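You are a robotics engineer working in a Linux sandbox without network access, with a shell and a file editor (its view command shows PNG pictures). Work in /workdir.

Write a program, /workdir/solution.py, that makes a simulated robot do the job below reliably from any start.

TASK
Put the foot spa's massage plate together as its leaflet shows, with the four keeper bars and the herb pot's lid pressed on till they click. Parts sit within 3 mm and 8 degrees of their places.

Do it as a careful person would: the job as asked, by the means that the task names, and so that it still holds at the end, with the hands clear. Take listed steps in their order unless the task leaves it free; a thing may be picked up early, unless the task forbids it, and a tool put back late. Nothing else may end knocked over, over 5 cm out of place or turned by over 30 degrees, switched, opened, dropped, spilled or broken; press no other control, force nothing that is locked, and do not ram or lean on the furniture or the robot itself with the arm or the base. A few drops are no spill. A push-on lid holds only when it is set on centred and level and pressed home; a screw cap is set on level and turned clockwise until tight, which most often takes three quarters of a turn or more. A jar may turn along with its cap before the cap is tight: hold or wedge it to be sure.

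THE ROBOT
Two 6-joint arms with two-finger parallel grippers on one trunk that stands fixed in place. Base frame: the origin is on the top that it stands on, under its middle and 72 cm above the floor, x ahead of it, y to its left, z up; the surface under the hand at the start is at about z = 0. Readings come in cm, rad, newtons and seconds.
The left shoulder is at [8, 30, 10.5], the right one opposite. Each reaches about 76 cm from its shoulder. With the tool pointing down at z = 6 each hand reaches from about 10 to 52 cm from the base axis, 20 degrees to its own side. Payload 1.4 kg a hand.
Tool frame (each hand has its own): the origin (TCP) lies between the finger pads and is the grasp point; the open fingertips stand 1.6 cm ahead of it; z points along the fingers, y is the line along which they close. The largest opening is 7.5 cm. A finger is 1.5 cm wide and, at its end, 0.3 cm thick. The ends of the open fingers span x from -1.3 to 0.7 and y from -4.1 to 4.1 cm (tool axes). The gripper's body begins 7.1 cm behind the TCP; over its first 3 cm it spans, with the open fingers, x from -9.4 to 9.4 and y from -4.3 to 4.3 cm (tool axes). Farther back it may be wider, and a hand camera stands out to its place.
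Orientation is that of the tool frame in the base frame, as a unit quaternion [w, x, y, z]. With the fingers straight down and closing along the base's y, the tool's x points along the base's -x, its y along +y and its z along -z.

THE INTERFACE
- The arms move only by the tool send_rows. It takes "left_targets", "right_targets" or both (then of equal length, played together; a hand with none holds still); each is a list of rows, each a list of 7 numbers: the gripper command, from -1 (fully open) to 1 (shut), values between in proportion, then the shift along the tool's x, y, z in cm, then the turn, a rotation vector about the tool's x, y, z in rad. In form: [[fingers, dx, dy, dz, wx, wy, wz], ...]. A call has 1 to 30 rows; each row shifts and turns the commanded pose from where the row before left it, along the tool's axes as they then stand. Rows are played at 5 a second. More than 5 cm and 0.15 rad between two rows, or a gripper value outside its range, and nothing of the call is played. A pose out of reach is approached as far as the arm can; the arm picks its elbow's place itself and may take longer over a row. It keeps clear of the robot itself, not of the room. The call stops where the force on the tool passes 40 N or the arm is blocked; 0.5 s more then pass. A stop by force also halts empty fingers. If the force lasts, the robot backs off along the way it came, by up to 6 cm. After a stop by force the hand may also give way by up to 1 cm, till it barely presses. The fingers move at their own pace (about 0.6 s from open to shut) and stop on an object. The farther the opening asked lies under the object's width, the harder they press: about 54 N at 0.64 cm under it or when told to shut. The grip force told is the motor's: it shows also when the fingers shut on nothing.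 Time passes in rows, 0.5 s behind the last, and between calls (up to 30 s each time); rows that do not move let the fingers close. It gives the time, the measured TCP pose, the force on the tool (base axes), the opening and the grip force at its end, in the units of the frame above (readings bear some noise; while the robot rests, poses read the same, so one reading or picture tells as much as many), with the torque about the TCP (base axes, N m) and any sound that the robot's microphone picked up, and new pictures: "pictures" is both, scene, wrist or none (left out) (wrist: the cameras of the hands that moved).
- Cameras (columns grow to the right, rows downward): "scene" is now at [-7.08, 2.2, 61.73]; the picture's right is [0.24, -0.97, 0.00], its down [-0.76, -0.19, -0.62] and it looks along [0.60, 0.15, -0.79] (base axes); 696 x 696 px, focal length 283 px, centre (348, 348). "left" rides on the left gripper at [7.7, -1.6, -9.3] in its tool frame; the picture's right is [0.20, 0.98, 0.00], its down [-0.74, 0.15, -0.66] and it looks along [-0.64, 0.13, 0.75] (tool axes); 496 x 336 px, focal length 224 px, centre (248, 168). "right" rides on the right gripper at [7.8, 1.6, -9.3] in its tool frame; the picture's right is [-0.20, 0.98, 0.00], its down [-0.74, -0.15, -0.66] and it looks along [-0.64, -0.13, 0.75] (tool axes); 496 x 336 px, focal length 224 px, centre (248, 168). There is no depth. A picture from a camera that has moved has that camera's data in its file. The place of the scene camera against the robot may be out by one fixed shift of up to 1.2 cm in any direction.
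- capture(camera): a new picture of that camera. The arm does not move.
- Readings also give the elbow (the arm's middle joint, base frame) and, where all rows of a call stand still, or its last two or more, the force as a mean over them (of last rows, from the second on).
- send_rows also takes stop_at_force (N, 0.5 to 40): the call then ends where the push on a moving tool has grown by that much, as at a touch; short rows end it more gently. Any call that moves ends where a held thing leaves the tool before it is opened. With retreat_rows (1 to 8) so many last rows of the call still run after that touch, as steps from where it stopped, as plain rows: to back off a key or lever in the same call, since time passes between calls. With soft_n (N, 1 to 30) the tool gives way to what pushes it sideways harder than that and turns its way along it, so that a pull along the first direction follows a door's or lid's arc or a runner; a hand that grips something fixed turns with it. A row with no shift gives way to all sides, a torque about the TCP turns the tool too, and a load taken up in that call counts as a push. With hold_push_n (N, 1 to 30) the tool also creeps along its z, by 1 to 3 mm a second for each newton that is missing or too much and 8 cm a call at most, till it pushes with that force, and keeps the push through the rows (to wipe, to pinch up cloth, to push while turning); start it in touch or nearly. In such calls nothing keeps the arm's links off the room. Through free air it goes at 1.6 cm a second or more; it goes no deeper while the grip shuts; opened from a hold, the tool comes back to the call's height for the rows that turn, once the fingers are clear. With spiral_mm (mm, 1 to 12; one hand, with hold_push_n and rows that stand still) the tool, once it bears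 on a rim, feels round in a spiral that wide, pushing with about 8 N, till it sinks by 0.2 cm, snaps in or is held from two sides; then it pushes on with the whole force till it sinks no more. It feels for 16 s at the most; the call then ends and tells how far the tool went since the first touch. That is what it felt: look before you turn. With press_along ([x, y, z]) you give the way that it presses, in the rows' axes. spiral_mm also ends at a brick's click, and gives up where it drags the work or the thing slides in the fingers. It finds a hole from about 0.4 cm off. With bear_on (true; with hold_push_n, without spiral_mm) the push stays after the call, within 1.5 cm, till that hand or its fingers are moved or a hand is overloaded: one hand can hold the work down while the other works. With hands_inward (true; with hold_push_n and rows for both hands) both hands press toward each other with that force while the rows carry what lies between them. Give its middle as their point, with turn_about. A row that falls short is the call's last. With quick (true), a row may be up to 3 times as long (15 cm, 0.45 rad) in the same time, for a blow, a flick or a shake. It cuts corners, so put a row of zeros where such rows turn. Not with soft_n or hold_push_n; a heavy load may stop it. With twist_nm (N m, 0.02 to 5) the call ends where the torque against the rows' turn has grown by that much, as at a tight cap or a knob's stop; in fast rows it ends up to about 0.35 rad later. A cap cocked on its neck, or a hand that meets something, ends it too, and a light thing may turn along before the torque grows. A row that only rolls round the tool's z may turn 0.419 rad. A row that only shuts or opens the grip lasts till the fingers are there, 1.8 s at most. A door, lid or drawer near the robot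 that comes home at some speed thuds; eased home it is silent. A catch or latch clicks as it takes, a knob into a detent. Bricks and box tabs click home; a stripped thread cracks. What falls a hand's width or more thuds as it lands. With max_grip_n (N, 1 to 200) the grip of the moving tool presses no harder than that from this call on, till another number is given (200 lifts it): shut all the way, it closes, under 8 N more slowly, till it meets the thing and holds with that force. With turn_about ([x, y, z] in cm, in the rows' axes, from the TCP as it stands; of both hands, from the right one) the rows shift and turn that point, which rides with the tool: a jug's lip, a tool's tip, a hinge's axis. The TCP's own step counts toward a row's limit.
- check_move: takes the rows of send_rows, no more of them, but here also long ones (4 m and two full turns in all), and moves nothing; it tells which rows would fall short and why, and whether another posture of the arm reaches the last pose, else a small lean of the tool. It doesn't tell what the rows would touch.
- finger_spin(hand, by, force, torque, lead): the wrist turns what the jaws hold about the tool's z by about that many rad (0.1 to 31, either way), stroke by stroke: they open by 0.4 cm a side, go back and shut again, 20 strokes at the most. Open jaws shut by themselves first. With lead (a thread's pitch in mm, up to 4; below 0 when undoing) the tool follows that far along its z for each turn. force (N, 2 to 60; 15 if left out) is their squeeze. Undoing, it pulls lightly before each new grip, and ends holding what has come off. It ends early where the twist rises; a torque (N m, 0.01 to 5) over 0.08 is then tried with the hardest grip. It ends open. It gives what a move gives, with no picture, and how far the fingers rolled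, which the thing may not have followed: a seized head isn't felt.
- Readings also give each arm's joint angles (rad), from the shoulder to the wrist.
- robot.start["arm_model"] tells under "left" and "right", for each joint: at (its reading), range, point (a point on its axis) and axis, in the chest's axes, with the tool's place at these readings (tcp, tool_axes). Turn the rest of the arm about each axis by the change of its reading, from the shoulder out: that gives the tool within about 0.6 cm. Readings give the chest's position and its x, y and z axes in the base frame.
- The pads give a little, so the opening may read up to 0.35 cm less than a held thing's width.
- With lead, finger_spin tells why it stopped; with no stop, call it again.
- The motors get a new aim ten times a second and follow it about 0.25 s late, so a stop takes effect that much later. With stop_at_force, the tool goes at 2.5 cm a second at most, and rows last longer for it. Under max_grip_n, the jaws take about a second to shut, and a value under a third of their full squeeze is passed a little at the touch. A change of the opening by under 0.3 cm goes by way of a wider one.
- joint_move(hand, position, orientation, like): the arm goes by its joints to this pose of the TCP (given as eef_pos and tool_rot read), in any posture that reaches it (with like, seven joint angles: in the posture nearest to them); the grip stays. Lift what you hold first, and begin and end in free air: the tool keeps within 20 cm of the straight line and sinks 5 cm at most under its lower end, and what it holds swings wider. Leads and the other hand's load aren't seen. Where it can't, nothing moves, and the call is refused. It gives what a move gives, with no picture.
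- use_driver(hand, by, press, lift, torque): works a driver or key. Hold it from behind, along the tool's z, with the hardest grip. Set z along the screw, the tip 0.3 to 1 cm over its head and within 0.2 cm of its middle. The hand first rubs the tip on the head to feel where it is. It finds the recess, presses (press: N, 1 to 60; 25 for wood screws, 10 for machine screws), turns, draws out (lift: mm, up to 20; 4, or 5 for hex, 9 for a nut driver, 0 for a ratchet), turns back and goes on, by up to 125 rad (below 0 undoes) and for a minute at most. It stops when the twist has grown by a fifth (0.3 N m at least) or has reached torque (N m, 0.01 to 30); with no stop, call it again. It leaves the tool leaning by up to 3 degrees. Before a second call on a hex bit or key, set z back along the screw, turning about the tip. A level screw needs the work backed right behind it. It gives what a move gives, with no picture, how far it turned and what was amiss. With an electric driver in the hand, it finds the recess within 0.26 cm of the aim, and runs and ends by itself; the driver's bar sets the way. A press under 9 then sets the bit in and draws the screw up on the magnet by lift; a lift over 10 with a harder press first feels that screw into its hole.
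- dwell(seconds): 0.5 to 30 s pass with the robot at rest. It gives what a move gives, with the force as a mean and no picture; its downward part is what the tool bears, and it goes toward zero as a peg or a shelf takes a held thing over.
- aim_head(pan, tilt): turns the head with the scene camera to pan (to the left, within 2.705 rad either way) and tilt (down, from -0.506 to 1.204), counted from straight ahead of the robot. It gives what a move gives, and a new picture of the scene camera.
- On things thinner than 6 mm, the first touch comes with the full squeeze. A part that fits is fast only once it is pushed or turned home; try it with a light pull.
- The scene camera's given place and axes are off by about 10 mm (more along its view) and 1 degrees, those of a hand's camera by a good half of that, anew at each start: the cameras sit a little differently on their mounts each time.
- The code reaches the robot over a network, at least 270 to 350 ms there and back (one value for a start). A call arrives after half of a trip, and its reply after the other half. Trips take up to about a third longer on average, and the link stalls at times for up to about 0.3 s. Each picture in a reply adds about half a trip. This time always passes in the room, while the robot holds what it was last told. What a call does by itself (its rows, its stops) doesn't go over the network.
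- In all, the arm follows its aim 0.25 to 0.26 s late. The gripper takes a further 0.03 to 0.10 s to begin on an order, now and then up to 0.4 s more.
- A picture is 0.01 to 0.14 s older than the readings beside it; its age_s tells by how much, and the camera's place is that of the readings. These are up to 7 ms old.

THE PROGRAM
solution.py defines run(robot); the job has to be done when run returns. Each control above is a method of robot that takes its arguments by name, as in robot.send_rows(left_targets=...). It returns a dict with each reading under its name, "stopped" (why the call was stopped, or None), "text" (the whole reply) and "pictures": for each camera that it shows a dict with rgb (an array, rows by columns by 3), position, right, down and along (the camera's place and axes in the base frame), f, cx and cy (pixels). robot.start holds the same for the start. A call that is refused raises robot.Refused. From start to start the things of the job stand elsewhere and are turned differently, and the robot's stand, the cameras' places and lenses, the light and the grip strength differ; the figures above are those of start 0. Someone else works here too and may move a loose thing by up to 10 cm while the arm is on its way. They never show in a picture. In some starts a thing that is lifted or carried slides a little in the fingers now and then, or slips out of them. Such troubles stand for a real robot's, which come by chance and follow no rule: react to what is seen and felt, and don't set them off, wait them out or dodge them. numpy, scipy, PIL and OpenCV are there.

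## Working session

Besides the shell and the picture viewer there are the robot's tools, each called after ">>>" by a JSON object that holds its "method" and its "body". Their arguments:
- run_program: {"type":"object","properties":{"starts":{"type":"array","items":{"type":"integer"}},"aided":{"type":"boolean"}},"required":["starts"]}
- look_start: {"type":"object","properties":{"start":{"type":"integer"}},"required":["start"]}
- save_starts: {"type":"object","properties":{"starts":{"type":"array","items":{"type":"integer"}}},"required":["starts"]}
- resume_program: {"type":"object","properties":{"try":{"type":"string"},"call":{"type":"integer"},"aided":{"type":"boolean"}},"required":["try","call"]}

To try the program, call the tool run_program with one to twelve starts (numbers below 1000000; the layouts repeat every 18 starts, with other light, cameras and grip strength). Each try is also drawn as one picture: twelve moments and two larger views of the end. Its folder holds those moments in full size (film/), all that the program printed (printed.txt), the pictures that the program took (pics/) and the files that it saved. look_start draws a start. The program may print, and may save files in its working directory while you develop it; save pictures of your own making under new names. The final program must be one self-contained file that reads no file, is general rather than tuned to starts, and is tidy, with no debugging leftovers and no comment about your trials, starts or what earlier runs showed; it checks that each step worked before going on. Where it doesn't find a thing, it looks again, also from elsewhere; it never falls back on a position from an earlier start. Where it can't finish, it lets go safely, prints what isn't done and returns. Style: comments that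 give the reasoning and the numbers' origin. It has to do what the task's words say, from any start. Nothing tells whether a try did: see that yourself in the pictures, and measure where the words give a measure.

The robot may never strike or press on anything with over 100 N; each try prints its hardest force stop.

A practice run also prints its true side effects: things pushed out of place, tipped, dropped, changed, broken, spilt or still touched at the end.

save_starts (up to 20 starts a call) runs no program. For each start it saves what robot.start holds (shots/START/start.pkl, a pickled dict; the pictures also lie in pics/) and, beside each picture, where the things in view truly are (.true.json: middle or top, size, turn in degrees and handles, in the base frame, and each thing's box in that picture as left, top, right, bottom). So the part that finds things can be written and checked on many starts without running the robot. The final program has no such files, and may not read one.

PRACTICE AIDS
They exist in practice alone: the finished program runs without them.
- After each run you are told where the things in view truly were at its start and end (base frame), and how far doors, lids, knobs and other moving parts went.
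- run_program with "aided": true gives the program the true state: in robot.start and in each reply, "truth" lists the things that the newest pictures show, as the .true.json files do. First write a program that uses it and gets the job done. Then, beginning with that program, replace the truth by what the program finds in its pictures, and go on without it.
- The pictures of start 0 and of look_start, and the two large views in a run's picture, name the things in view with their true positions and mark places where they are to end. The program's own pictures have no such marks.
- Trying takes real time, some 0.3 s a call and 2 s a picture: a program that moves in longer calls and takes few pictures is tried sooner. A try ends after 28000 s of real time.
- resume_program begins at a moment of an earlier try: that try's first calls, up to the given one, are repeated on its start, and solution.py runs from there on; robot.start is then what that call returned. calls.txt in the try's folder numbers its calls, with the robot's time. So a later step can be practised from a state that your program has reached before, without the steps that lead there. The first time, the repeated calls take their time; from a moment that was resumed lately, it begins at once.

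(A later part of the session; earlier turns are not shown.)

```bash
cd /workdir; cat src/k_job.py
```

```text
from j_bench import *
# --------------------------------------------------------------------------------------
# The job.
# --------------------------------------------------------------------------------------

DETOUR = 8                           # the cost of putting a part down and gripping it anew
PATIENCE = 8                         # troubles in a row after which the job is given up
PLACES = TABLE[4::8, 4::8].reshape(-1, 3) + EZ * 1.6     # a coarse grid of where a part may lie


class Job:
    def __init__(self, robot):
        self.robot = robot
        self.arms = [Arm(robot, side) for side in ("left", "right")]
        self.busy = None                 # the arm that is over the table
        self.bench = self.scene = self.white = None
        self.hidden = None               # which of the PLACES the last survey could not see

    # ---- Getting about.

    def make_way(self, arm):
        """Only one arm works at a time; the other one waits beside the table."""
        if self.busy not in (None, arm):
            self.go(self.busy, self.busy.park)
        self.busy = arm

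    def go(self, arm, T):
        self.make_way(arm)
        arm.travel(T, self.bench.ground + self.bench.blocks(), self.bench.clutter)

    def viewpoint(self, arm, target, roll, distance):
        """Takes the hand to where it points at the target, rolled by about that much, if it can."""
        poses = np.array([arm.leaning(target, pitch * DEG, (roll + more) * DEG) @ pose(-EZ * distance)
                          for pitch in range(-20, 50, 8) for more in (0, -20, 20)])
        cost = awkwardness(arm, poses, OPEN, self.bench.clutter, self.bench.blocks())
        if np.isfinite(cost.min()):
            arm.opening = OPEN
            self.go(arm, poses[cost.argmin()])
        return np.isfinite(cost.min())

    # ---- Finding things.

    def begin(self):
        """Swings both arms aside and finds the plate; the head looks again from other angles if need be."""
        rows = {}
        for arm in self.arms:
            rows.update(arm.rows(list(arm.body.forward(np.linspace(arm.q, arm.body.inverse(arm.park), 21)))[1:]))
        reply = self.robot.send_rows(**rows)
        for arm in self.arms:
            arm.read(reply)
            arm.aim = arm.reading if reply["stopped"] or "out of reach" in reply["text"] else arm.park
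        for pan, tilt in ((0, 1), (0.3, 0.9), (-0.3, 0.9), (0, 0.7), (0, 1.2)):
            view = View(self.robot.aim_head(pan=pan, tilt=tilt)["pictures"]["scene"])
            plate = find_plate(view)
            if plate is not None:
                self.bench, self.scene, self.white = Bench(plate), view.T, white_of(view, plate)
                return
        raise Trouble("the massage plate was not found")

    def survey(self):
        """Finds all loose parts anew with the scene camera."""
        self.make_way(None)
        blocks = list(FEET)
        for arm in self.arms:
            joints = [arm.body.base[:3, 3] * [1, 1, 0], *arm.body.joints(arm.q)]
            blocks += [(pose((a + b) / 2, turn_between(EZ, b - a)), (half, half, 0, norm(b - a) / 2 + 1))
                       for a, b, half in zip(joints, joints[1:], (3, 1.8, 3, 3))]
        view = View(self.robot.capture(camera="scene")["pictures"]["scene"], self.scene)
        self.bench.loose = []
        self.bench.spot(view, self.white, blocks)
        self.hidden = ~in_sight(view, screen_of(blocks), PLACES, 2.5)

    def calibrate(self, arm):
        """Looks at the plate with the wrist in different postures, which shows the joints' errors."""
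        for roll, y in ((0, 0), (65, 5), (-65, -5), (30, -3), (-30, 3), (0, 0)):
            if len(arm.body.sightings) < 3 and self.viewpoint(arm, apply(self.bench.plate, (0, y, WALL)), roll, 10):
                self.bench.look(arm)
        if len(arm.body.sightings) < 2:
            raise Trouble(f"the {arm.side} camera does not find the plate")

    def lookouts(self, arm):
        """Tool poses high over the table, each with the PLACES that the hand's camera sees from there."""
        bench, view = self.bench, arm.view(self.robot.start["pictures"][arm.side], OPEN)
        foot, screen = arm.body.base[:3, 3] * [1, 1, 0], screen_of(bench.blocks())
        poses = np.array([arm.leaning(foot + rot(EZ * bearing * DEG) @ (reach, 0, 19), pitch * DEG, roll * DEG)
                          for reach in (16, 25, 34, 43) for bearing in range(-100, 101, 25)
                          for pitch in (-30, -5, 20) for roll in (-70, 0, 70)])
        for T in poses[awkwardness(arm, poses, OPEN, bench.clutter, bench.blocks()) < 7]:
            view.T = T @ arm.mount
            yield arm, T, in_sight(view, screen, PLACES, 1.5)

    def search(self, kind):
        """Looks for a part with the hands' cameras, first where the scene camera could not see."""
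        bench = self.bench
        lookouts = [lookout for arm in self.arms for lookout in self.lookouts(arm)]
        reach = np.min([norm((PLACES - arm.body.base[:3, 3])[:, :2], axis=1) for arm in self.arms], axis=0)
        chance = np.where(self.hidden, 1, 0.05) * (reach < 66)
        for _ in range(10):
            arm, T, seen = max(lookouts, key=lambda lookout: chance[lookout[2]].sum())
            chance[seen] *= 0.2
            self.calibrate(arm)
            arm.opening = OPEN
            if arm.is_allowed(T, T, bench.ground + bench.blocks(), bench.clutter):
                self.go(arm, T)
                bench.spot(bench.look(arm), arm.white, ROBOT, 0.35)
            if bench.missing(kind) < len(bench.free(kind)):
                return
        bench.misses = [(other, place) for other, place in bench.misses if other is not kind]
        raise Trouble(f"no {kind.name} was found")

    # ---- Planning.

    def putting(self, arm, kind, grips, but=None):
        """For each grip, the cost of bringing a part so held to each free seat."""
        bench = self.bench
        costs = np.array([best_grips(arm, kind, seat.T, grips, LEAVE_GAP, bench.ground, bench.blocks(but))[0]
                          for seat in bench.free(kind)])
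        along = grips[:, 0] @ np.r_[TIPS, 1]
        # Held beyond its holes, a bar would tip as it is pressed on.  Held at the hole on the
        # camera's side, it hides the other one behind the fingers.
        return np.where(np.abs(along) > 3.5, np.inf, costs + 3 * (along * grips[:, 0, 0] > 1))

    def onward(self, part):
        """For each arm and grip, the least cost of seating or rolling the part; and the most that is worth paying."""
        bench, kind = self.bench, part.kind
        if part.upright:
            costs = {arm: self.putting(arm, kind, kind.grips, part).min(axis=0) for arm in self.arms}
        else:
            poses = bench.brinks(part)[:, None] @ kind.grips
            costs = {arm: awkwardness(arm, poses, kind.width + ROLL_GAP, bench.ground, bench.blocks(part)).min(axis=0)
                     for arm in self.arms}
        best = min(cost.min() for cost in costs.values())
        if not np.isfinite(best):
            raise Trouble(f"no hand can go on with the {kind.name}")
        return costs, best + DETOUR

    def plan(self, part, arms, near=None):
        """The best (cost, arm, tool pose, gap of the fingers) for taking the part, with an eye to what follows."""
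        bench, kind = self.bench, part.kind
        onward, limit = self.onward(part)
        # Each way is: its extra cost, the part's pose as the fingers take it, their gap, and the ground.
        ways = [(0, part.T, TAKE_GAP, bench.ground), (4, part.T, LEAVE_GAP, bench.ground)]
        if kind is BAR:                  # fingers that come down on a bar aslant turn it square as they shut
            ways += [(3, part.T @ turns(0, lean * DEG), TAKE_GAP, bench.ground) for lean in (-22, 22)]
        if bench.is_beside(part):        # close along the board, it can be had with one finger down on the mat
            ways.append((DETOUR, part.T, TAKE_GAP, bench.ground[:1]))
        best = (np.inf, None, None, None)
        for (extra, T, gap, ground), arm in itertools.product(ways, arms):
            later = extra + 0.8 * kind.shallowness + (arm is not self.busy) + np.minimum(onward[arm], limit)
            if later.min() < best[0]:
                cost, poses = best_grips(arm, kind, T, kind.grips, gap, ground, bench.blocks(part), near)
                if (cost + later).min() < best[0]:
                    best = ((cost + later).min(), arm, poses[(cost + later).argmin()], gap)
        return best

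    def allowed_plan(self, part, arms, near=None):
        """The best arm and tool pose that the robot's guard lets pass; the arm's opening is set for it."""
        bench = self.bench
        for _ in range(12):
            _, arm, T, gap = self.plan(part, arms, near)
            if arm is None:
                break
            self.make_way(arm)
            arm.opening = part.kind.width + gap
            if arm.is_allowed(shifted(T, way_out(T) * STANDOFF), T, bench.ground + bench.blocks(), bench.clutter):
                return arm, T
            arm.failures.append(T)
        return None, None

    # ---- Handling.

    def approach(self, part):
        """Brings a hand over the part and finds it exactly; gives the arm and the pose for gripping."""
        arm, T = self.allowed_plan(part, self.arms)
        for _ in range(5):
            if arm is None:
                break
            if len(arm.body.sightings) < 2:
                self.calibrate(arm)
                arm, T = self.allowed_plan(part, self.arms)
                continue
            arm.opening = OPEN
            self.go(arm, shifted(T, way_out(T) * STANDOFF))
            if not self.bench.sight(arm, part, self.bench.look(arm)):
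                self.bench.forget(part)
                arm.failures.append(T)
                raise Trouble(f"the {part.kind.name} is not where it was seen")
            before, looked = T, arm
            arm, T = self.allowed_plan(part, [arm], arm.tool)
            if arm is None:
                arm, T = self.allowed_plan(part, self.arms)
            # The look holds good only for about the same posture of the arm.
            if arm is looked and norm(twist_between(before, T) / np.repeat([4, 0.6], 3)) < 1:
                return arm, T
        self.bench.forget(part)
        raise Trouble(f"no hand can get a grip on the {part.kind.name}")

    def take(self, arm, part, T):
        bench, kind, out = self.bench, part.kind, way_out(T)
        arm.failures.append(T)           # till it has proved good
        arm.settle(shifted(T, out * 2 * kind.height), 0.15)
        arm.glide((shifted(T, -0.05 * EZ), 0.3))
        if clearance(T[None], arm.balls(), bench.ground)[0] < 0:
            # The finger on the mat slides off its edge, drops in behind the bar and pushes that clear.
            away = max(T[:3, 1], -T[:3, 1], key=lambda way: bench.outside(T[:3, 3] + way))
            T = shifted(T, 1.6 * away * [1, 1, 0])
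            arm.glide((T, 0.15))
        arm.sink(T)
        if arm.tool[2, 3] - T[2, 3] > 0.4:
            raise Trouble(f"the fingers met something beside the {kind.name}")
        arm.set_fingers(0)
        if abs(arm.width - kind.width) > 0.4:
            bench.forget(part)
            raise Trouble(f"the fingers missed the {kind.name}")
        arm.failures.pop()
        bench.loose.remove(part)
        # The shut fingers centre the part and square it to their faces.
        hold = inv(arm.tool) @ part.T
        axis = hold[:3, 2 if kind.round else 0]
        square = turn_between(axis, axis * [1, 0, 1])
        if kind is BAR:
            side = square @ hold[:3, 1]
            square = turn_between(side, EY * np.sign(side[1])) @ square
        arm.load, arm.hold = part, pose(hold[:3, 3] * [1, 0, 1], square @ hold[:3, :3])
        arm.glide((shifted(T, EZ * 2), 0.5), (shifted(T, EZ * STANDOFF), 1.3))

    def present(self, arm, seat, first_hold):
        """Lines the held part up just above its seat; gives the tool's pose for the seat, or None."""
        bench, kind = self.bench, seat.kind
        hover = EZ * (kind.entry + 0.5)
        planned, low = None, False
        for _ in range(7):
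            # A part that has shifted much in the fingers calls for another posture, and another look.
            if planned is None or norm(twist_between(planned, arm.hold) / np.repeat([0.5, 0.12], 3)) > 1:
                cost, (T,) = best_grips(arm, kind, seat.T, inv(arm.hold)[None], LEAVE_GAP, bench.ground, bench.blocks())
                if not np.isfinite(cost[0]):
                    return None
                self.go(arm, shifted(T, hover + 1.7 * EZ))
                planned, low = arm.hold, False
            else:
                arm.settle(shifted(T, hover), 0.1)
                low = True
            view, before = bench.look(arm), arm.hold
            if not bench.find_in_hand(arm, view, first_hold):
                return None
            T = kind.like(seat.T, arm.tool @ arm.hold) @ inv(arm.hold)
            if low and norm(twist_between(before, arm.hold) / np.repeat([0.2, 0.05], 3)) < 1:
                if not arm.is_at(shifted(T, hover), 0.06):
                    arm.settle(shifted(T, hover), 0.06)
                return T
        return None

    @staticmethod
    def lower(arm, kind, T):
        """Lowers the held part into its seat; tells whether it got there, and clicked if it should.

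        The arm is soft, about 14 N for each cm that its aim lies too deep, so the aim sets the push:
        4 N for a part that just drops in, and up to 22 N for one that has to click.
        """
        snaps = arm.snaps
        depths = (0.3, 0.6, 0.9, 1.2, 1.6) if kind.clicks else (0.25, 0.55)
        for level in [kind.entry - 0.9] * (kind.entry > 1.5) + [-depth for depth in depths]:
            arm.glide((shifted(T, EZ * level), 0.25))
            height = arm.tool[2, 3] - T[2, 3]
            if arm.snaps > snaps or not kind.clicks and level < 0 and height < 0.25:
                return True
            if height > max(level, 0) + 0.55 and not -0.5 < level < 0:
                break
        return False

    def let_go(self, arm):
        """Eases the push, opens the fingers and draws them out; gives the part's pose."""
        T, kind = arm.tool, arm.load.kind
        arm.load = None
        arm.glide((T, 0.3))
        arm.set_fingers(arm.width + LEAVE_GAP + 0.1)
        arm.glide((shifted(T, way_out(T) * (kind.height + 1.2)), 0.5), (shifted(T, way_out(T) * STANDOFF), 1))
        arm.opening = OPEN
        return T @ arm.hold

    def seat(self, arm):
        """Puts the held part in a free seat; tells whether it has let go of it there."""
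        bench, part, first_hold = self.bench, arm.load, arm.hold
        kind = part.kind
        cost = self.putting(arm, kind, inv(arm.hold)[None])[:, 0]
        if cost.min() > self.onward(part)[1] + 2:
            return False
        seat, silent = bench.free(kind)[cost.argmin()], 0
        for _ in range(3):
            T = self.present(arm, seat, first_hold)
            if T is None:
                break
            if self.lower(arm, kind, T):
                part.T = self.let_go(arm)
                seat.filled = kind.clicks or bench.shows_seated(bench.look(arm), seat, part.T)
                if not seat.filled:
                    bench.loose.append(part)
                return True
            silent += arm.tool[2, 3] - T[2, 3] < 0.15
            print(f"the {kind.name} did not go in; lifting it for another try")
            arm.glide((shifted(T, EZ * (kind.entry + 2.2)), 0.5))
        if kind is BAR and silent == 3:  # on its back it goes over the pegs, but cannot click
            part.upright, part.on_back = False, True
        return False

    def put(self, arm, T, rest):
        """Brings the held part down on the mat, where it will come to rest in that pose."""
        self.go(arm, shifted(T, 3 * EZ))
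        self.bench.look(arm)
        arm.settle(shifted(T, 0.8 * EZ), 0.3)
        arm.glide((shifted(T, -0.2 * EZ), 0.25))
        arm.load.T = rest
        self.bench.loose.append(arm.load)

    def roll(self, arm):
        """Lays the held bar on its next face; tells whether the grip allows that.

        The gripped end stands out over the board's edge, which leaves room for the lower finger.
        """
        bench, part = self.bench, arm.load
        brinks = bench.brinks(part)
        cost = awkwardness(arm, brinks @ inv(arm.hold), BAR.width + ROLL_GAP, bench.ground, bench.blocks())
        if not np.isfinite(cost.min()):
            return False
        brink = brinks[cost.argmin()]
        self.put(arm, brink @ inv(arm.hold), bench.settled(brink))
        arm.load, part.upright, part.on_back = None, True, False
        arm.set_fingers(BAR.width + ROLL_GAP)
        # Drawn out upward, the lower finger would tip the bar back.
        T = shifted(arm.tool, -2 * unit(arm.tool[:3, 2] * [1, 1, 0]))
        arm.glide((T, 0.4), (shifted(T, way_out(T) * STANDOFF), 1))
        return True

    def set_down(self, arm):
        """Puts the held part on the mat where it can best be taken again."""
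        bench, part = self.bench, arm.load
        kind, blocks = part.kind, bench.blocks()
        stages = bench.stages(part)
        # A part that sits too askew in the fingers is put down leaning, and drops level.
        for pitch in (0, -14, 14, -28, 28):
            poses = stages[:, None] @ kind.spins[:None if kind.round else 1] @ inv(turns(1, pitch * DEG) @ arm.hold)
            heights = (poses @ arm.hold)[..., 2, :]
            poses[..., 2, 3] += MAT - heights[..., 3] - (heights[..., :3] @ kind.balls[:, :3].T).min(axis=-1)
            cost = awkwardness(arm, poses, kind.width + LEAVE_GAP, bench.ground, blocks)
            if np.isfinite(cost.min()):
                break
        else:
            raise Trouble(f"there is no place to put the {kind.name} down")
        poses, cost = poses[np.arange(len(cost)), cost.argmin(axis=1)], cost.min(axis=1)
        onward = self.onward(part)[0]
        choice = [i for i in np.argsort(cost)[:40:2] if np.isfinite(cost[i])]
        later = [min((best_grips(other, kind, stages[i], kind.grips, TAKE_GAP, bench.ground, blocks)[0]
                      + onward[other]).min() for other in self.arms) for i in choice]
        best = choice[np.argmin(cost[choice] + np.minimum(later, 99))]
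        self.put(arm, poses[best], stages[best])
        self.let_go(arm)

    def press(self, seat):
        """Presses on a seated part with the shut fingertips; tells whether it clicked."""
        bench, kind = self.bench, seat.kind
        grips = np.array(grips_at([(0, 0, kind.height)]))
        plans = [(arm, *best_grips(arm, kind, seat.T, grips, -kind.width, bench.ground, bench.blocks(seat)))
                 for arm in self.arms]
        arm, cost, poses = min(plans, key=lambda plan: plan[1].min() + (plan[0] is not self.busy))
        T = poses[cost.argmin()]
        if not np.isfinite(cost.min()):
            return False
        self.calibrate(arm)
        arm.opening = OPEN
        self.go(arm, shifted(T, STANDOFF * EZ))
        part = Part(kind, seat.T)
        if not bench.sight(arm, part, bench.look(arm)) or norm(part.T[:2, 3] - seat.T[:2, 3]) > 0.4:
            seat.filled = False
            bench.loose.append(part)
            return True
        arm.set_fingers(0)
        arm.settle(shifted(T, EZ), 0.1)
        clicked = self.lower(arm, kind, T)
        arm.glide((shifted(T, STANDOFF * EZ), 0.7))
        return clicked

    # ---- The whole.

    def unclicked(self):
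        """How many of the seated parts that clicked have been heard to come off again."""
        return sum(seat.kind.clicks for seat in self.bench.filled()) - sum(arm.snaps - arm.pops for arm in self.arms)

    def secure(self):
        """Presses the parts that should have clicked, the nearest to the hand first, till all have."""
        place = (self.busy or self.arms[0]).tool[:3, 3]
        for seat in sorted(self.bench.filled(), key=lambda seat: norm(seat.T[:3, 3] - place)):
            if seat.kind.clicks and self.unclicked() > 0:
                self.press(seat)
        if self.unclicked() > 0:
            raise Trouble("a part does not click home")

    def fit_one(self, kind):
        """Takes one part of this kind a step further: into its seat, or to a better place."""
        bench = self.bench
        if bench.missing(kind) == len(bench.free(kind)):
            self.search(kind)
        parts = [part for part in bench.loose if part.kind is kind]
        # Where none of them can be gripped, another part that lies in the way is moved.
        parts += [other for other in bench.loose if other.kind is not kind
                  and clearance(other.T[None], other.kind.balls, [(part.T, kind.size) for part in parts])[0] < 1.5]
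        part = min(parts, key=lambda part: self.plan(part, self.arms)[0] + 99 * (part.kind is not kind))
        arm, T = self.approach(part)
        for seat in bench.free(part.kind):       # it may have fallen into its seat
            if part.upright and bench.is_on(seat, part.T):
                seat.filled = True
                bench.loose.remove(part)
                return
        self.take(arm, part, T)
        if part.kind is not kind or not (self.seat(arm) if part.upright else self.roll(arm)):
            self.set_down(arm)

    def recover(self):
        """Frees the hand, and finds out anew where everything lies."""
        arm, bench = self.busy, self.bench
        known = list(bench.loose)
        if arm:
            if arm.load and arm.width < arm.load.kind.width - 0.5:
                fallen, arm.load = arm.load, None
                known.append(Part(fallen.kind, bench.rested(fallen.kind, arm.tool @ arm.hold)))
            if not arm.load:
                arm.set_fingers(arm.width + LEAVE_GAP)
            arm.glide((shifted(arm.tool, EZ * np.clip(9 - arm.tool[2, 3], 1, STANDOFF)), 0.6))
            if arm.load:
                self.set_down(arm)
        self.survey()
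        # Pale parts do not stand out on the plate: they are looked for where they were last.
        for part in known:
            if bench.missing(part.kind) > 0 and all(norm(part.T[:3, 3] - other.T[:3, 3]) > 2.5 for other in bench.loose):
                bench.loose.append(part)

    def work(self):
        self.begin()
        self.survey()
        bench, upset = self.bench, False
        most, idle = 0, 0
        while idle < PATIENCE and (upset or self.unclicked() > 0 or len(bench.filled()) < len(bench.seats)):
            try:
                if upset:
                    self.recover()
                    upset = False
                elif self.unclicked() > 0:
                    self.secure()
                else:
                    self.fit_one(next(seat.kind for seat in bench.seats if not seat.filled))
                    idle += 0.5
            except (Trouble, self.robot.Refused) as trouble:
                print("trouble:", trouble)
                upset, idle = True, idle + 1
            if len(bench.filled()) > most:
                most, idle = len(bench.filled()), 0
                for arm in self.arms:
                    arm.failures = []

    def finish(self):
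        """Leaves nothing in the fingers and the hands clear of everything."""
        arm = self.busy
        if arm and arm.load:
            # Straight down, till the part rests on whatever lies below.
            T = self.bench.rested(arm.load.kind, arm.tool @ arm.hold) @ inv(arm.hold)
            try:
                arm.play(arm.line((T, 0.3)), stop_at_force=12)
            except Trouble:
                pass
            self.let_go(arm)
        self.make_way(None)

    def report(self):
        if not self.bench:
            print("not done: nothing was fitted")
            return
        left = [f"{len(self.bench.free(kind))} x {kind.name}" for kind in STEPS if self.bench.free(kind)]
        left += ["pressing home a part that came loose"] * (self.unclicked() > 0)
        print("not done: " + ", ".join(left) if left else "done: all parts are in place, and the bars and the lid clicked")


def run(robot):
    job = Job(robot)
    for stage in (job.work, job.finish):
        try:
            stage()
        except (Trouble, robot.Refused) as trouble:
            print("trouble:", trouble)
    job.report()
```

```bash
cd /workdir; cat src/j_bench.py
```

```text
from i_survey import *
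# --------------------------------------------------------------------------------------
# The bench: where everything is known to be, and how pictures tell that.
# --------------------------------------------------------------------------------------


class Part:
    def __init__(self, kind, T):
        self.kind, self.T = kind, T
        self.upright = True              # a bar may lie on its side or on its back; T leaves that out
        self.on_back = False             # known from a try, whatever its holes look like


class Seat:
    def __init__(self, kind, T):
        self.kind, self.T, self.filled = kind, T, False


def level_pose(kind, place, yaw):
    """A part at rest, with its long side along that yaw."""
    return yawed(place, yaw + kind.lies * np.pi / 2) @ pose(R=kind.rest)


def screen_of(blocks):
    screen = Shape()
    for T, (a, b, r, h) in blocks:
        screen.solid(apply(T, list(itertools.product((-a - r, a + r), (-b - r, b + r), (-h, h)))))
    return screen


def in_sight(view, screen, points, margin=0.8):
    """Which points the picture shows past the screen, and steeply enough to tell where they are."""
    view = copy.copy(view)
    view.screens = view.screens + [(screen, inv(view.T), margin)]
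    return view.shows(Shape(), inv(view.T), points) & (unit(view.T[:3, 3] - points)[:, 2] > np.cos(63 * DEG))


class Bench:
    def __init__(self, plate):
        self.plate = plate               # all sightings are referred to this pose
        self.seats = [Seat(kind, plate @ pose(p, kind.rest)) for kind, places in STEPS.items() for p in places]
        self.loose = []
        self.ground, self.clutter = moved(plate, GROUND), moved(plate, CLUTTER)
        self.misses = []                 # (kind, place) where a close look found no such part

    def things(self, but=None):
        """The parts as blocks."""
        return [(thing.T, thing.kind.size) for thing in self.loose + self.filled() if thing is not but]

    def blocks(self, but=None):
        return moved(self.plate, FIXTURES + LEAFLET) + ROBOT + self.things(but)

    def filled(self):
        return [seat for seat in self.seats if seat.filled]

    def free(self, kind):
        return [seat for seat in self.seats if seat.kind is kind and not seat.filled]

    def missing(self, kind):
        return len(self.free(kind)) - sum(part.kind is kind for part in self.loose)

    def forget(self, part):
        """The part is not where it was thought to be."""
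        self.misses.append((part.kind, part.T[:3, 3]))
        self.loose.remove(part)

    def outside(self, points):
        """How far outside the board these points lie."""
        return off_board(*apply(inv(self.plate), points).T[:2])

    def rested(self, kind, T):
        """T raised or lowered till the part just touches the board or the table."""
        points = apply(T, kind.balls[:, :3])
        return shifted(T, EZ * (np.where(self.outside(points) < 0, MAT, 0) - points[:, 2]).max())

    def settled(self, T):
        """A bar at T's place and yaw, leaning on the board's edge as far as brings its middle lowest."""
        leans = yawed(T[:3, 3], yaw_of(T)) @ turns(1, np.arange(-8, 8.1, 0.5) * DEG)[:, None] @ turns(0, np.arange(-30, 31, 3) * DEG)
        leans = leans.reshape(-1, 4, 4)
        underside = np.array(list(itertools.product(np.linspace(-7.4, 7.4, 38), np.linspace(-0.6, 0.6, 7), [-BAR.height], [1])))
        points = (underside @ leans.transpose(0, 2, 1))[..., :3]
        rise = (np.where(self.outside(points).T < 0, MAT, 0) - points[..., 2]).max(axis=1)
        return shifted(leans[rise.argmin()], EZ * rise.min())

    def is_beside(self, part):
        """Whether it is a bar that lies on the table, close to the board."""
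        return part.kind is BAR and part.T[2, 3] < MAT and 0 < self.outside(part.T[:3, 3]) < 2.5

    # ---- From afar.

    def spot(self, view, white, blocks, least=0.27):
        """Adds those of the parts not yet accounted for that the picture shows.

        Parts in the open score 0.4 to 0.9, the edges of other things up to about 0.25.
        """
        tint = tints(from_above(view, 1.6), white)           # 1.6: the height of most parts' middles
        x, y, _ = np.moveaxis(apply(inv(self.plate), TABLE), -1, 0)
        on_plate = (np.abs(x - 0.5) < 10) & (np.abs(y) < 14.5)
        plain = tint["mat"] + tint["wood"] + on_plate * (tint["white"] + tint["grey"])
        tint["white"], tint["grey"] = tint["white"] * ~on_plate, tint["grey"] * ~on_plate
        eye, coarse = view.T[:3, 3], TABLE[2::4, 2::4] + EZ * 1.6
        for kind, looks in LOOKS.items():
            if self.missing(kind) > 0:
                screen = screen_of(moved(self.plate, LEAFLET) + self.things() + blocks)
                seen = in_sight(view, screen, coarse.reshape(-1, 3)).reshape(coarse.shape[:2])
                seen = np.kron(seen, np.ones((4, 4))) > 0
                found = blobs(seen * sum(weight * tint[colour] for colour, weight in looks.items()),
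                              np.where(seen, plain, 0.6), kind, self.missing(kind) + 2)
                ranked = []
                for score, place, yaw in found:
                    height = self.rested(kind, level_pose(kind, place, yaw))[2, 3]
                    place = eye + (place + EZ * 1.6 - eye) * (eye[2] - height) / (eye[2] - 1.6)
                    score -= 0.17 * sum(k is kind and norm(p - place) < 2.5 for k, p in self.misses)
                    ranked.append((score, Part(kind, level_pose(kind, place, yaw))))
                ranked.sort(key=lambda pair: -pair[0])
                self.loose += [part for score, part in ranked[:self.missing(kind)] if score > least]

    # ---- From close by, with a hand's camera.

    def look(self, arm):
        """A picture whose camera pose is corrected by the plate, where enough of that shows."""
        view = arm.look()
        hand = view.screens
        model, covers = copy.deepcopy(PLATE), [(arm.load.kind, arm.tool @ arm.hold)] if arm.load else []
        for seat in self.filled():
            if seat.kind is BAR:         # a bar that has clicked sits exactly, and stands in for its wall
                model.add(BAR.shape, inv(self.plate) @ seat.T)
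            else:
                covers.append((seat.kind, seat.T))
        view.screens = hand + [(kind.shape, inv(view.T) @ T, 0.25) for kind, T in covers]
        view.fixed = self.fix(arm, view, model)
        if view.fixed and arm.white is None:
            arm.white = white_of(view, self.plate)
        view.screens = hand
        return view

    def fix(self, arm, view, model):
        """Learns the tool's true pose from the plate in the picture; tells whether that worked."""
        tool, doubt = arm.tool, arm.body.doubt(arm.q)
        lever = np.eye(6)                # from a twist of the plate to the same twist at the tool
        lever[:3, 3:] = np.cross(np.eye(3), self.plate[:3, 3] - tool[:3, 3])
        prior = lever.T @ inv(9 * doubt) @ lever
        unsure = np.sqrt(np.trace(doubt[3:, 3:])) > 1.5 * DEG
        fit = refine(view, model, self.plate, self.plate, prior, (8, 5, 3, 2, 2))
        if unsure or fit.share < 0.7 and fit.count > 100:
            guesses = [view.T @ pose(EZ * depth, rot(EZ * roll * DEG)) @ inv(view.T) @ self.plate
                       for depth in (-1.5, 0, 1.5) for roll in ((-6, -3, 0, 3, 6) if unsure else (0,))]
            fit = max(fit, locate(view, model, self.plate, prior, guesses, 60 if unsure else 20, 6),
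                      key=lambda fit: fit.share)
        # Right fits bear out 70 to 95 % of the samples, wrong ones about half.
        if fit.share < 0.65 or fit.count < (200 if unsure else 80):
            return False
        true = self.plate @ inv(fit.T) @ tool
        arm.residual = arm.body.learn(arm.q, true, lever @ inv(fit.information) @ lever.T)
        view.T = arm.tool @ arm.mount
        return True

    def ways_to_lie(self, kind, T):
        """Groups of (pose, doubt of its height, doubt of its tilt) for a part near T, the likeliest first."""
        along = T[:3, 2 if kind.lies else 0]
        level = self.rested(kind, level_pose(kind, T[:3, 3], np.arctan2(along[1], along[0])))
        along = level[:3, 2 if kind.lies else 0]
        across = np.cross(EZ, along)

        def leaned(axis, tilt):
            return nudged(level, np.r_[0, 0, 0, axis * tilt * DEG])

        x, y, _ = apply(inv(self.plate) @ level, kind.balls[:, :3]).T
        outside = off_board(x, y)
        if outside.min() < 0.7 and outside.max() > -0.7:     # a part across the board's edge may lean
            edge = np.argmax([x.mean() - BOARD_X[1], BOARD_X[0] - x.mean(), y.mean() - BOARD_Y[1], BOARD_Y[0] - y.mean()])
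            down = self.plate[:3, :3] @ (EX, -EX, EY, -EY)[edge]
            if kind is BAR:
                leans = [leaned(across * np.sign(along @ down) * pitch - along * np.sign(across @ down) * roll, 1)
                         for pitch, roll in ((4, 0), (7, 0), (4, 12), (3, 24))]
            else:
                leans = [leaned(np.cross(EZ, down), tilt) for tilt in (15, 24, 33)]
            yield [(level, 0.5, 1)] + [(self.rested(kind, lean), 0.5, 8) for lean in leans]
        else:
            yield [(level, 0.25, 1)]
        if (beyond(np.abs(x) - 8.5, np.abs(y) - 26.5) < 0).any():     # fallen on the plate or the cradles
            axes = (across,) if kind.lies or kind is BAR else (across, along)
            leans = [level] + [leaned(axis, tilt * (10 if kind is BAR else 22)) for axis in axes for tilt in (-1, 1)]
            yield [(shifted(lean, EZ * rise), 1, 12) for lean in leans for rise in (0.7, 2, 3.3)]

    def fit_near(self, view, kind, shape, near):
        """The best fit of a part near that pose, and whether it lies on the ground."""
        # The survey tells a bar's yaw to 3 degrees, a roller's to 12; the lid's holes repeat every 60.
        yaws = range(-30, 30, 10) if kind is LID else (-12, -6, 0, 6, 12) if kind.lies else (0,) if kind.round else (-4, 0, 4)
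        fit = None
        for group in self.ways_to_lie(kind, near):
            fits = [locate(view, shape, T, spread([1.5, 1.5, height], [tilt, tilt, 40]),
                           [nudged(T, np.r_[0, 0, 0, T[:3, 2] * yaw * DEG if kind is LID else EZ * yaw * DEG]) for yaw in yaws],
                           32, 3) for T, height, tilt in group]
            best = max(fits, key=lambda fit: fit.merit)
            on_ground = fit is None or fit.merit > best.merit - 0.2
            if fit is None or not on_ground:
                fit = best
            if fit.is_sure:
                break
        if kind is BAR and on_ground:    # so thin a thing shows its distance poorly; how it must rest tells more
            rest = self.settled(fit.T)
            eye = view.T[:3, 3]
            rest = self.settled(shifted(fit.T, (fit.T[:3, 3] - eye) * (rest[2, 3] - fit.T[2, 3]) / (fit.T[2, 3] - eye[2])))
            tight = refine(view, shape, rest, rest, spread([1, 1, 0.03 if view.fixed else 0.08], [1, 0.3, 9], rest[:3, :3]))
            if tight.share > min(fit.share - 0.07, 0.66):
                fit = tight
        return fit, on_ground

    def sight(self, arm, part, view):
        """Fits a loose part near where it is expected; tells whether it is there."""
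        kind = part.kind
        view.screens += [(shape, inv(view.T) @ self.plate, 0.05) for shape in (CRADLES, PLATE)]
        fit, on_ground = self.fit_near(view, kind, kind.shape, part.T)
        # A bar may show no holes, have swung as it rolled, or have been seen only in part.
        for along, yaw in ((0, 0), (0, -12), (0, 12), (-4, 0), (4, 0)):
            if kind is BAR and not fit.is_sure:
                other = self.fit_near(view, kind, BAR_ON_SIDE, part.T @ yawed(EX * along, yaw * DEG))
                if other[0].merit > fit.merit + 0.1:
                    fit, on_ground = other
        if fit.count < 30 or fit.share < 0.6 + 0.4 * self.ground_share(view, arm.white, kind, fit.T):
            return False
        # What a part on the ground seems to lack or exceed in height is the arm's error.
        drop = self.rested(kind, fit.T)[2, 3] - fit.T[2, 3]
        drop *= on_ground and abs(drop) < 0.5 and kind.round and not kind.lies and not view.fixed
        part.T = shifted(fit.T, EZ * drop)
        arm.residual[2] += drop
        part.upright = kind is not BAR or self.shows_top(view, fit.T) and not part.on_back
        return True

    @staticmethod
    def ground_share(view, white, kind, T):
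        """How much mat, wood or cloth shows where the part would be; their rims and folds can fit an outline."""
        points = apply(inv(view.T) @ T, 0.6 * kind.balls[:, :3])
        points = points[view.shows(Shape(), np.eye(4), points)]
        if not len(points):
            return 1
        tint = tints(sample(view.rgb, view.pixels(points))[:, None].clip(0), white)
        return sum(tint[name] for name in tint if name in ("mat", "wood") or "cloth" in name).mean()

    @staticmethod
    def shows_top(view, T):
        """Whether the face that a bar turns up has holes, and not the countersunk ones of its back."""
        M, holes = inv(view.T) @ T, BAR.shape.spots[:, :3]
        holes = holes[view.shows(BAR.shape, M, holes)]
        if not len(holes):
            return True
        points = apply(M, holes)
        found, depth = find_spots(view.rgb, view.pixels(points), 0.85 * view.f * 0.28 / points[:, 2], 2)
        # A plain hole's rim has a radius of 0.28, a countersunk one's of 0.39.
        angles = np.arange(24) * np.pi / 12
        rings = np.multiply.outer((0.24, 0.32, 0.36, 0.44), np.c_[np.cos(angles), np.sin(angles), 0 * angles])
        for hole, shift in zip(holes[depth > 0.12], (found - view.pixels(points))[depth > 0.12]):
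            log = np.log(sample(view.rgb, view.pixels(apply(M, hole + rings)) + shift).mean(axis=2) + 10)
            if np.abs(log[3] - log[2]).mean() > 0.75 * np.abs(log[1] - log[0]).mean():
                return False
        return depth.max() > 0.07

    @staticmethod
    def find_in_hand(arm, view, first_hold):
        """Updates the held part's pose in the hand, where it may have slid or swung; tells if it was seen."""
        tool, shape = arm.tool, arm.load.kind.shape
        expected, axes = tool @ arm.hold, tool[:3, :3]
        fit = locate(view, shape, expected, spread([0.2, 0.06, 0.15], [2, 3, 2], axes), [expected], 6, 2)
        if fit.share < 0.9:
            pinch = pose(EZ * 1.2)
            guesses = [tool @ pinch @ pose(EZ * depth, rot(EY * pitch * DEG)) @ inv(pinch) @ first_hold
                       for depth in (-0.4, 0.2, 0.8) for pitch in range(-32, 33, 8)]
            wide = locate(view, shape, tool @ first_hold, spread([1, 0.06, 0.6], [2, 20, 2], axes), guesses, 25, 8)
            if wide.merit > fit.merit + 0.2:
                fit = wide
        if fit.share > 0.5:
            arm.hold = inv(tool) @ fit.T
        return fit.share > 0.5

    @staticmethod
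    def is_on(seat, T):
        """Within the task's 3 mm and 8 degrees; one camera tells depth, here mostly height, less well."""
        miss = twist_between(seat.kind.like(seat.T, T), T)
        turn = np.cross(miss[3:], T[:3, 0]) if seat.kind is BAR else miss[3:]
        return norm(miss[:3] * [1, 1, 0.7]) < 0.3 and norm(turn) < 5.5 * DEG

    def shows_seated(self, view, seat, T):
        """Whether the picture shows a part in the seat, turned about as T is."""
        T = seat.kind.like(seat.T, T)
        view.screens.append((PLATE, inv(view.T) @ self.plate, 0))
        fit = locate(view, seat.kind.shape, T, spread(0.4, 5), [T], 8, 2)
        return fit.share > 0.6 and self.is_on(seat, fit.T)

    # ---- Free places.

    def stages(self, part):
        """Poses on the free mat before the plate in which to put a part down for a better grip."""
        kind = part.kind
        return self.free_places(part, (-19, -17, -14.5), range(0, 360 if kind is BAR else 180 if kind.lies else 1, 30))

    def brinks(self, part):
        """Poses in which a bar stands tipped on the mat with one end out over the board's near edge."""
        level = self.free_places(part, [BOARD_X[0] + 3.2], (-20, 0, 20, 160, 180, 200))
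        return np.array([self.rested(BAR, T @ turns(0, tip)) for T in level for tip in (-ROLL, ROLL)])

    def free_places(self, part, xs, yaws):
        kind = part.kind
        poses = np.array([self.plate @ level_pose(kind, (x, y, kind.height), yaw * DEG)
                          for x in xs for y in range(-24, 25, 4) for yaw in yaws])
        gap = clearance(poses, kind.balls, self.blocks(part) + self.ground[2:])
        return poses[gap >= min(1.2, gap.max())]
```

```bash
cd /workdir; cat src/g_arm.py src/h_plan.py
```

```text
from f_room import *
# --------------------------------------------------------------------------------------
# An arm's moves.  "Aims" are commanded poses; all other poses are true ones.
# --------------------------------------------------------------------------------------

OPEN = 7.5                           # the fingers' largest opening
GRIP_N = 30                          # enough to press a part home by friction, which takes under 15 N


class Trouble(Exception):
    """A step did not work out; the caller may try again."""


def way_out(T):
    """Halfway between back and up, in the plane in which the fingers slide past what lies between them."""
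    y = T[..., :3, 1]
    return unit(unit(EZ - y[..., 2:] * y) - T[..., :3, 2])


class Arm:
    def __init__(self, robot, side):
        self.robot, self.side = robot, side
        self.body = Body(robot.start, side)
        self.snaps = self.pops = 0       # how often a part was heard to click on, and to come off
        self.read(robot.start)
        self.aim, self.opening = self.reading, OPEN
        self.trail = np.zeros(6)         # by how much the aim leads the reading in a slow descent
        self.residual = np.zeros(6)      # by how much the last sighting corrects the body model here
        self.load, self.hold = None, None    # the part in the fingers, and its pose in the tool's frame
        self.failures = []               # tool poses at which something went wrong
        self.mount = self.find_mount(View(robot.start["pictures"][side]))
        self.white = None                # the plate's colour in this camera
        self.park = self.leaning((16, 54 * np.sign(self.body.base[1, 3]), 14), 5 * DEG, 0)

    def read(self, reply):
        w, x, y, z = reply[self.side + "_tool_rot"]
        self.reading = pose(reply[self.side + "_eef_pos"], Rotation.from_quat([x, y, z, w]).as_matrix())
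        self.q = self.body.inverse(self.reading)
        self.width = reply[self.side + "_gripper_width"]
        heard = str(reply.get("heard"))
        self.snaps += heard.count("snap")
        self.pops += heard.count("pop")

    def find_mount(self, view):
        """The camera's true pose on the hand, from where it sees the open fingers."""
        view.T = inv(self.reading) @ view.told
        guesses = [pose(view.T[:3, 2] * depth) for depth in np.arange(-1.6, 1.7, 0.4)]
        return inv(locate(view, hand_shape(OPEN), np.eye(4), spread(0.9, 0.6), guesses, 50, 9).T) @ view.T

    @property
    def tool(self):
        return nudged(self.body.true_pose(self.q), self.residual)

    def leaning(self, place, pitch, roll):
        """The tool pointing down, pitched outward from the arm's foot and rolled about its axis."""
        x, y = np.array(place[:2]) - self.body.base[:2, 3]
        return pose(place, rot(EZ * np.arctan2(y, x)) @ rot(-EY * pitch) @ rot(EZ * roll) @ DOWN)

    def rows(self, aims):
        steps = inv([self.aim] + aims[:-1]) @ aims
        fingers = np.full(len(steps), 1 - 2 * self.opening / OPEN)
        return {self.side + "_targets": np.c_[fingers, steps[:, :3, 3], rotvec(steps[:, :3, :3])].tolist()}

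    def play(self, aims, **options):
        """Sends the aims, and gives the last reply."""
        for first in range(0, len(aims), 30):
            some = aims[first:first + 30]
            reply = self.robot.send_rows(**self.rows(some), **options)
            self.read(reply)
            self.aim = some[-1]
            short = "out of reach" in reply["text"]
            if short or reply["stopped"]:
                self.aim, self.trail = self.reading, np.zeros(6)     # the robot does the same
            if self.load and self.width < self.load.kind.width - 0.5:
                raise Trouble(f"the {self.load.kind.name} slipped out of the fingers")
            if reply["stopped"]:
                raise Trouble(reply["stopped"])
            if short and norm(twist_between(self.reading, some[-1]) / np.repeat([2, 0.2], 3)) > 1:
                raise Trouble(f"the {self.side} hand fell short")
        return reply

    def view(self, picture, opening):
        return View(picture, self.tool @ self.mount, [(hand_shape(round(opening, 1)), inv(self.mount), 0.15)])

    def look(self):
        """A picture from the hand at rest."""
        picture = self.play([self.aim], pictures="wrist")["pictures"][self.side]
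        return self.view(picture, self.width)

    def set_fingers(self, opening):
        self.opening = min(opening, OPEN)
        self.play([self.aim] * 4, max_grip_n=GRIP_N)

    def aim_for(self, T):
        return nudged(self.body.forward(self.body.angles_for(nudged(T, -self.residual))), self.trail)

    def line(self, *legs):
        """Aims along straight lines; each leg is a pose and the cm that a row takes toward it."""
        aims = [self.aim]
        for T, pace in legs:
            start = aims[-1]
            twist = twist_between(start, self.aim_for(T))
            count = int(max(norm(twist[:3]) / pace, norm(twist[3:]) / (0.1 * min(pace, 1))) + 0.999) or 1
            aims += [nudged(start, twist * (k + 1) / count) for k in range(count)]
        return aims[1:]

    def glide(self, *legs):
        aims = self.line(*legs)
        self.play(aims + aims[-1:])

    def is_at(self, T, within):
        """Height counts little: the joints stick and slip by up to 3 mm that way, which does no harm."""
        miss = twist_between(self.tool, T)
        return norm(miss[:2]) < within and abs(miss[2]) < 0.3 and norm(miss[3:]) < 20 * DEG * within

    def settle(self, T, within):
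        """Brings the tool to T despite the joints' friction.

        The arm trails its aim by about the same amount whenever it has come slowly straight down.
        So it comes down to T, and hops up and comes down again with that amount added.
        """
        most = np.repeat([0.9, 0.06], 3)         # more than this is a touch, not friction
        for _ in range(4):
            top = shifted(T, 0.6 * EZ)
            self.glide((top, 0.7), (top, 1), (T, 0.21))
            self.trail = np.clip(twist_between(self.reading, self.aim), -most, most)
            if self.is_at(T, within):
                break

    def sink(self, T):
        """Where the joints have stuck short of T, aims lower, by what adds 10 N at the most."""
        for level in (0.35, 0.7):
            if self.tool[2, 3] - T[2, 3] > 0.2:
                self.glide((shifted(T, -level * EZ), 0.2))

    def balls(self):
        balls = hand_balls(max(self.width, self.opening))
        if self.load:
            own = self.load.kind.balls
            balls = np.vstack([balls, np.c_[apply(self.hold, own[:, :3]), own[:, 3]]])
        return balls

    def guard_gap(self, q):
        """For each row of joint angles, how far the robot's guard is from stopping the hand."""
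        poses, joints = self.body.forward(q), self.body.joints(q)
        points = GUARD[:, :3] @ poses[:, :3, :3].transpose(0, 2, 1) + (poses[:, :3, 3] - joints[:, 0])[:, None]
        link = (joints[:, 1] - joints[:, 0])[:, None]
        along = np.clip((points * link).sum(axis=2) / (link * link).sum(axis=2), 0, 1)[..., None]
        own = (norm(points - along * link, axis=2) - GUARD[:, 3]).min(axis=1) - UPPER_ARM
        return np.minimum(own, clearance(poses, GUARD, GUARDED))

    def sweep(self, stops):
        """Joint angles along straight lines in joint space, in steps that one row may take."""
        path = [stops[0]]
        for a, b in zip(stops, stops[1:]):
            poses = self.body.forward(np.linspace(a, b, 9))
            steps = twist_between(poses[:-1], poses[1:])
            count = int(8 * max(norm(steps[:, :3], axis=1).max() / 3, norm(steps[:, 3:], axis=1).max() / 0.135)) + 1
            path += list(np.linspace(a, b, count + 1)[1:])
            if norm(b - a) > 0.02:
                path.append(b)           # the arm follows late, and would cut the corner

    def route(self, T, blocks, clutter):
        """Aims to T: up, across and down, as low as keeps 1.5 cm from everything.

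        Near the robot itself, the hand first draws away toward the middle of its workspace.
        """
        body, balls = self.body, self.balls()
        first, last = body.inverse(self.aim), body.angles_for(T)
        ends = np.array([body.true_pose(first), T])
        wanted = min(1.5, clearance(ends, balls, blocks).min() - 0.1)
        guard_wanted = min(1, self.guard_gap(np.array([first, last])).min() - 0.1)
        near = norm(twist_between(*ends) / np.repeat([6, 0.7], 3)) < 1
        routes = []
        for detour, height in itertools.product((False, True), (0, 8, 10, 12, 14, 17)):
            raised = shifted(ends, np.outer(np.maximum(height - ends[:, 2, 3], 0), EZ))
            high = list(np.clip(body.angles_for(raised), body.limits[:, 0] + 0.04, body.limits[:, 1] - 0.04))
            if detour:
                middle = self.leaning((30, 0.6 * body.base[1, 3], max(height, 14)), 10 * DEG, 0)
                high.insert(1, np.r_[body.inverse(middle)[:5], (first[5] + last[5]) / 2])
            path = self.sweep([first, *high, last])
            gap = min(clearance(body.true_pose(path), balls, blocks).min() - wanted,
                      self.guard_gap(path).min() - guard_wanted,
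                      0 if near else clearance(body.true_pose(self.sweep(high)), balls, clutter).min())
            routes.append((gap, path[1:]))
            if gap >= 0:
                break
        return list(body.forward(max(routes, key=lambda route: route[0])[1]))

    def travel(self, T, blocks, clutter):
        aims = self.route(T, blocks, clutter)
        self.trail, self.residual = self.trail * np.r_[EZ, 0, 0, 0], np.zeros(6)
        self.play(aims)

    def is_allowed(self, standoff, T, blocks, clutter):
        """Asks the robot whether the hand may come to T, with 5 mm to spare all round, and lift from there."""
        aims = self.route(standoff, blocks, clutter)
        aims = aims[::-1][::len(aims) // 23 + 1][::-1]
        aims += [self.aim_for(shifted(T, 0.5 * way)) for way in (0 * EX, EX, EY, -EX, -EY, 9 * EZ)]
        return "fall short" not in self.robot.check_move(**self.rows(aims))["text"]
from g_arm import *
# --------------------------------------------------------------------------------------
# Choosing grips.
# --------------------------------------------------------------------------------------

STANDOFF = 4.5                       # the hand looks from this far before it reaches for a part
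TAKE_GAP, LEAVE_GAP = 1.2, 0.6       # how much wider than a part the fingers come, and go
ROLL = 57 * DEG                      # a bar tipped past 45 degrees falls on its next face
ROLL_GAP = 1.2                       # so much wider, the fingers let it turn over between them


def awkwardness(arm, poses, opening, ground, blocks, near=None):
    """A cost for coming down to each tool pose with the fingers so far open; inf if it can't be done.

    Each term is about 1 where its matter begins to be a nuisance.
    """
    body, flat = arm.body, poses.reshape(-1, 4, 4)
    cost = np.full(len(flat), np.inf)
    out = way_out(flat)
    q, raised, lifted = (body.angles_for(shifted(flat, way * STANDOFF)) for way in (0, out, EZ))
    slack = np.min([body.slack(angles) for angles in (q, raised, lifted)], axis=0)
    tilt = np.arccos(np.clip(-flat[:, 2, 2], -1, 1))
    can = np.flatnonzero((slack > 0) & (tilt < 62 * DEG))
    balls = hand_balls(opening)
    if len(can):
        over = clearance(flat[can], balls, ground)
        can, over = can[over > 0], over[over > 0]
    if len(can):
        T = flat[can]
        gap = np.min([clearance(T, balls, blocks), clearance(shifted(T, out[can] * 1.5), balls, blocks),
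                      clearance(shifted(T, out[can] * STANDOFF), hand_balls(OPEN), ground + blocks)], axis=0)
        guard = np.min([arm.guard_gap(angles[can]) for angles in (q, raised, lifted)], axis=0)
        # The camera judges places best when it looks down steeply.
        slant = np.arccos(unit(T[:, :3, :3] @ arm.mount[:3, 3])[:, 2])
        total = ((tilt[can] / (25 * DEG)) ** 2 + (0.25 / (slack[can] + 0.05)) ** 2
                 + 0.3 / (np.maximum(gap, 0) + 0.05) + 60 * np.maximum(-gap, 0)
                 + np.maximum(2 - over / 0.15, 0) ** 2 + np.maximum(2.5 - guard, 0) ** 2
                 + (np.maximum(slant - 42 * DEG, 0) / (12 * DEG)) ** 2)
        for failure in arm.failures:     # another try is made in another way
            total += 6 * np.exp(-((twist_between(T, failure) / np.repeat([4, 0.4], 3)) ** 2).sum(axis=1))
        if near is not None:             # no change of mind for a small gain
            total += np.minimum(norm(twist_between(T, near)[:, 3:], axis=1) / 0.3, 2)
        # As a last resort, a finger may brush past something.
        cost[can] = np.where((gap > -0.25) & (guard > -0.5), total, np.inf)
    return cost.reshape(poses.shape[:-2])


def best_grips(arm, kind, T, grips, gap, ground, blocks, near=None):
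    """For each grip on a part at T: the least cost over the part's spins, and that tool pose."""
    poses = T @ kind.spins @ grips[:, None]
    cost = awkwardness(arm, poses, kind.width + gap, ground, blocks, near)
    return cost.min(axis=1), poses[np.arange(len(cost)), cost.argmin(axis=1)]
```

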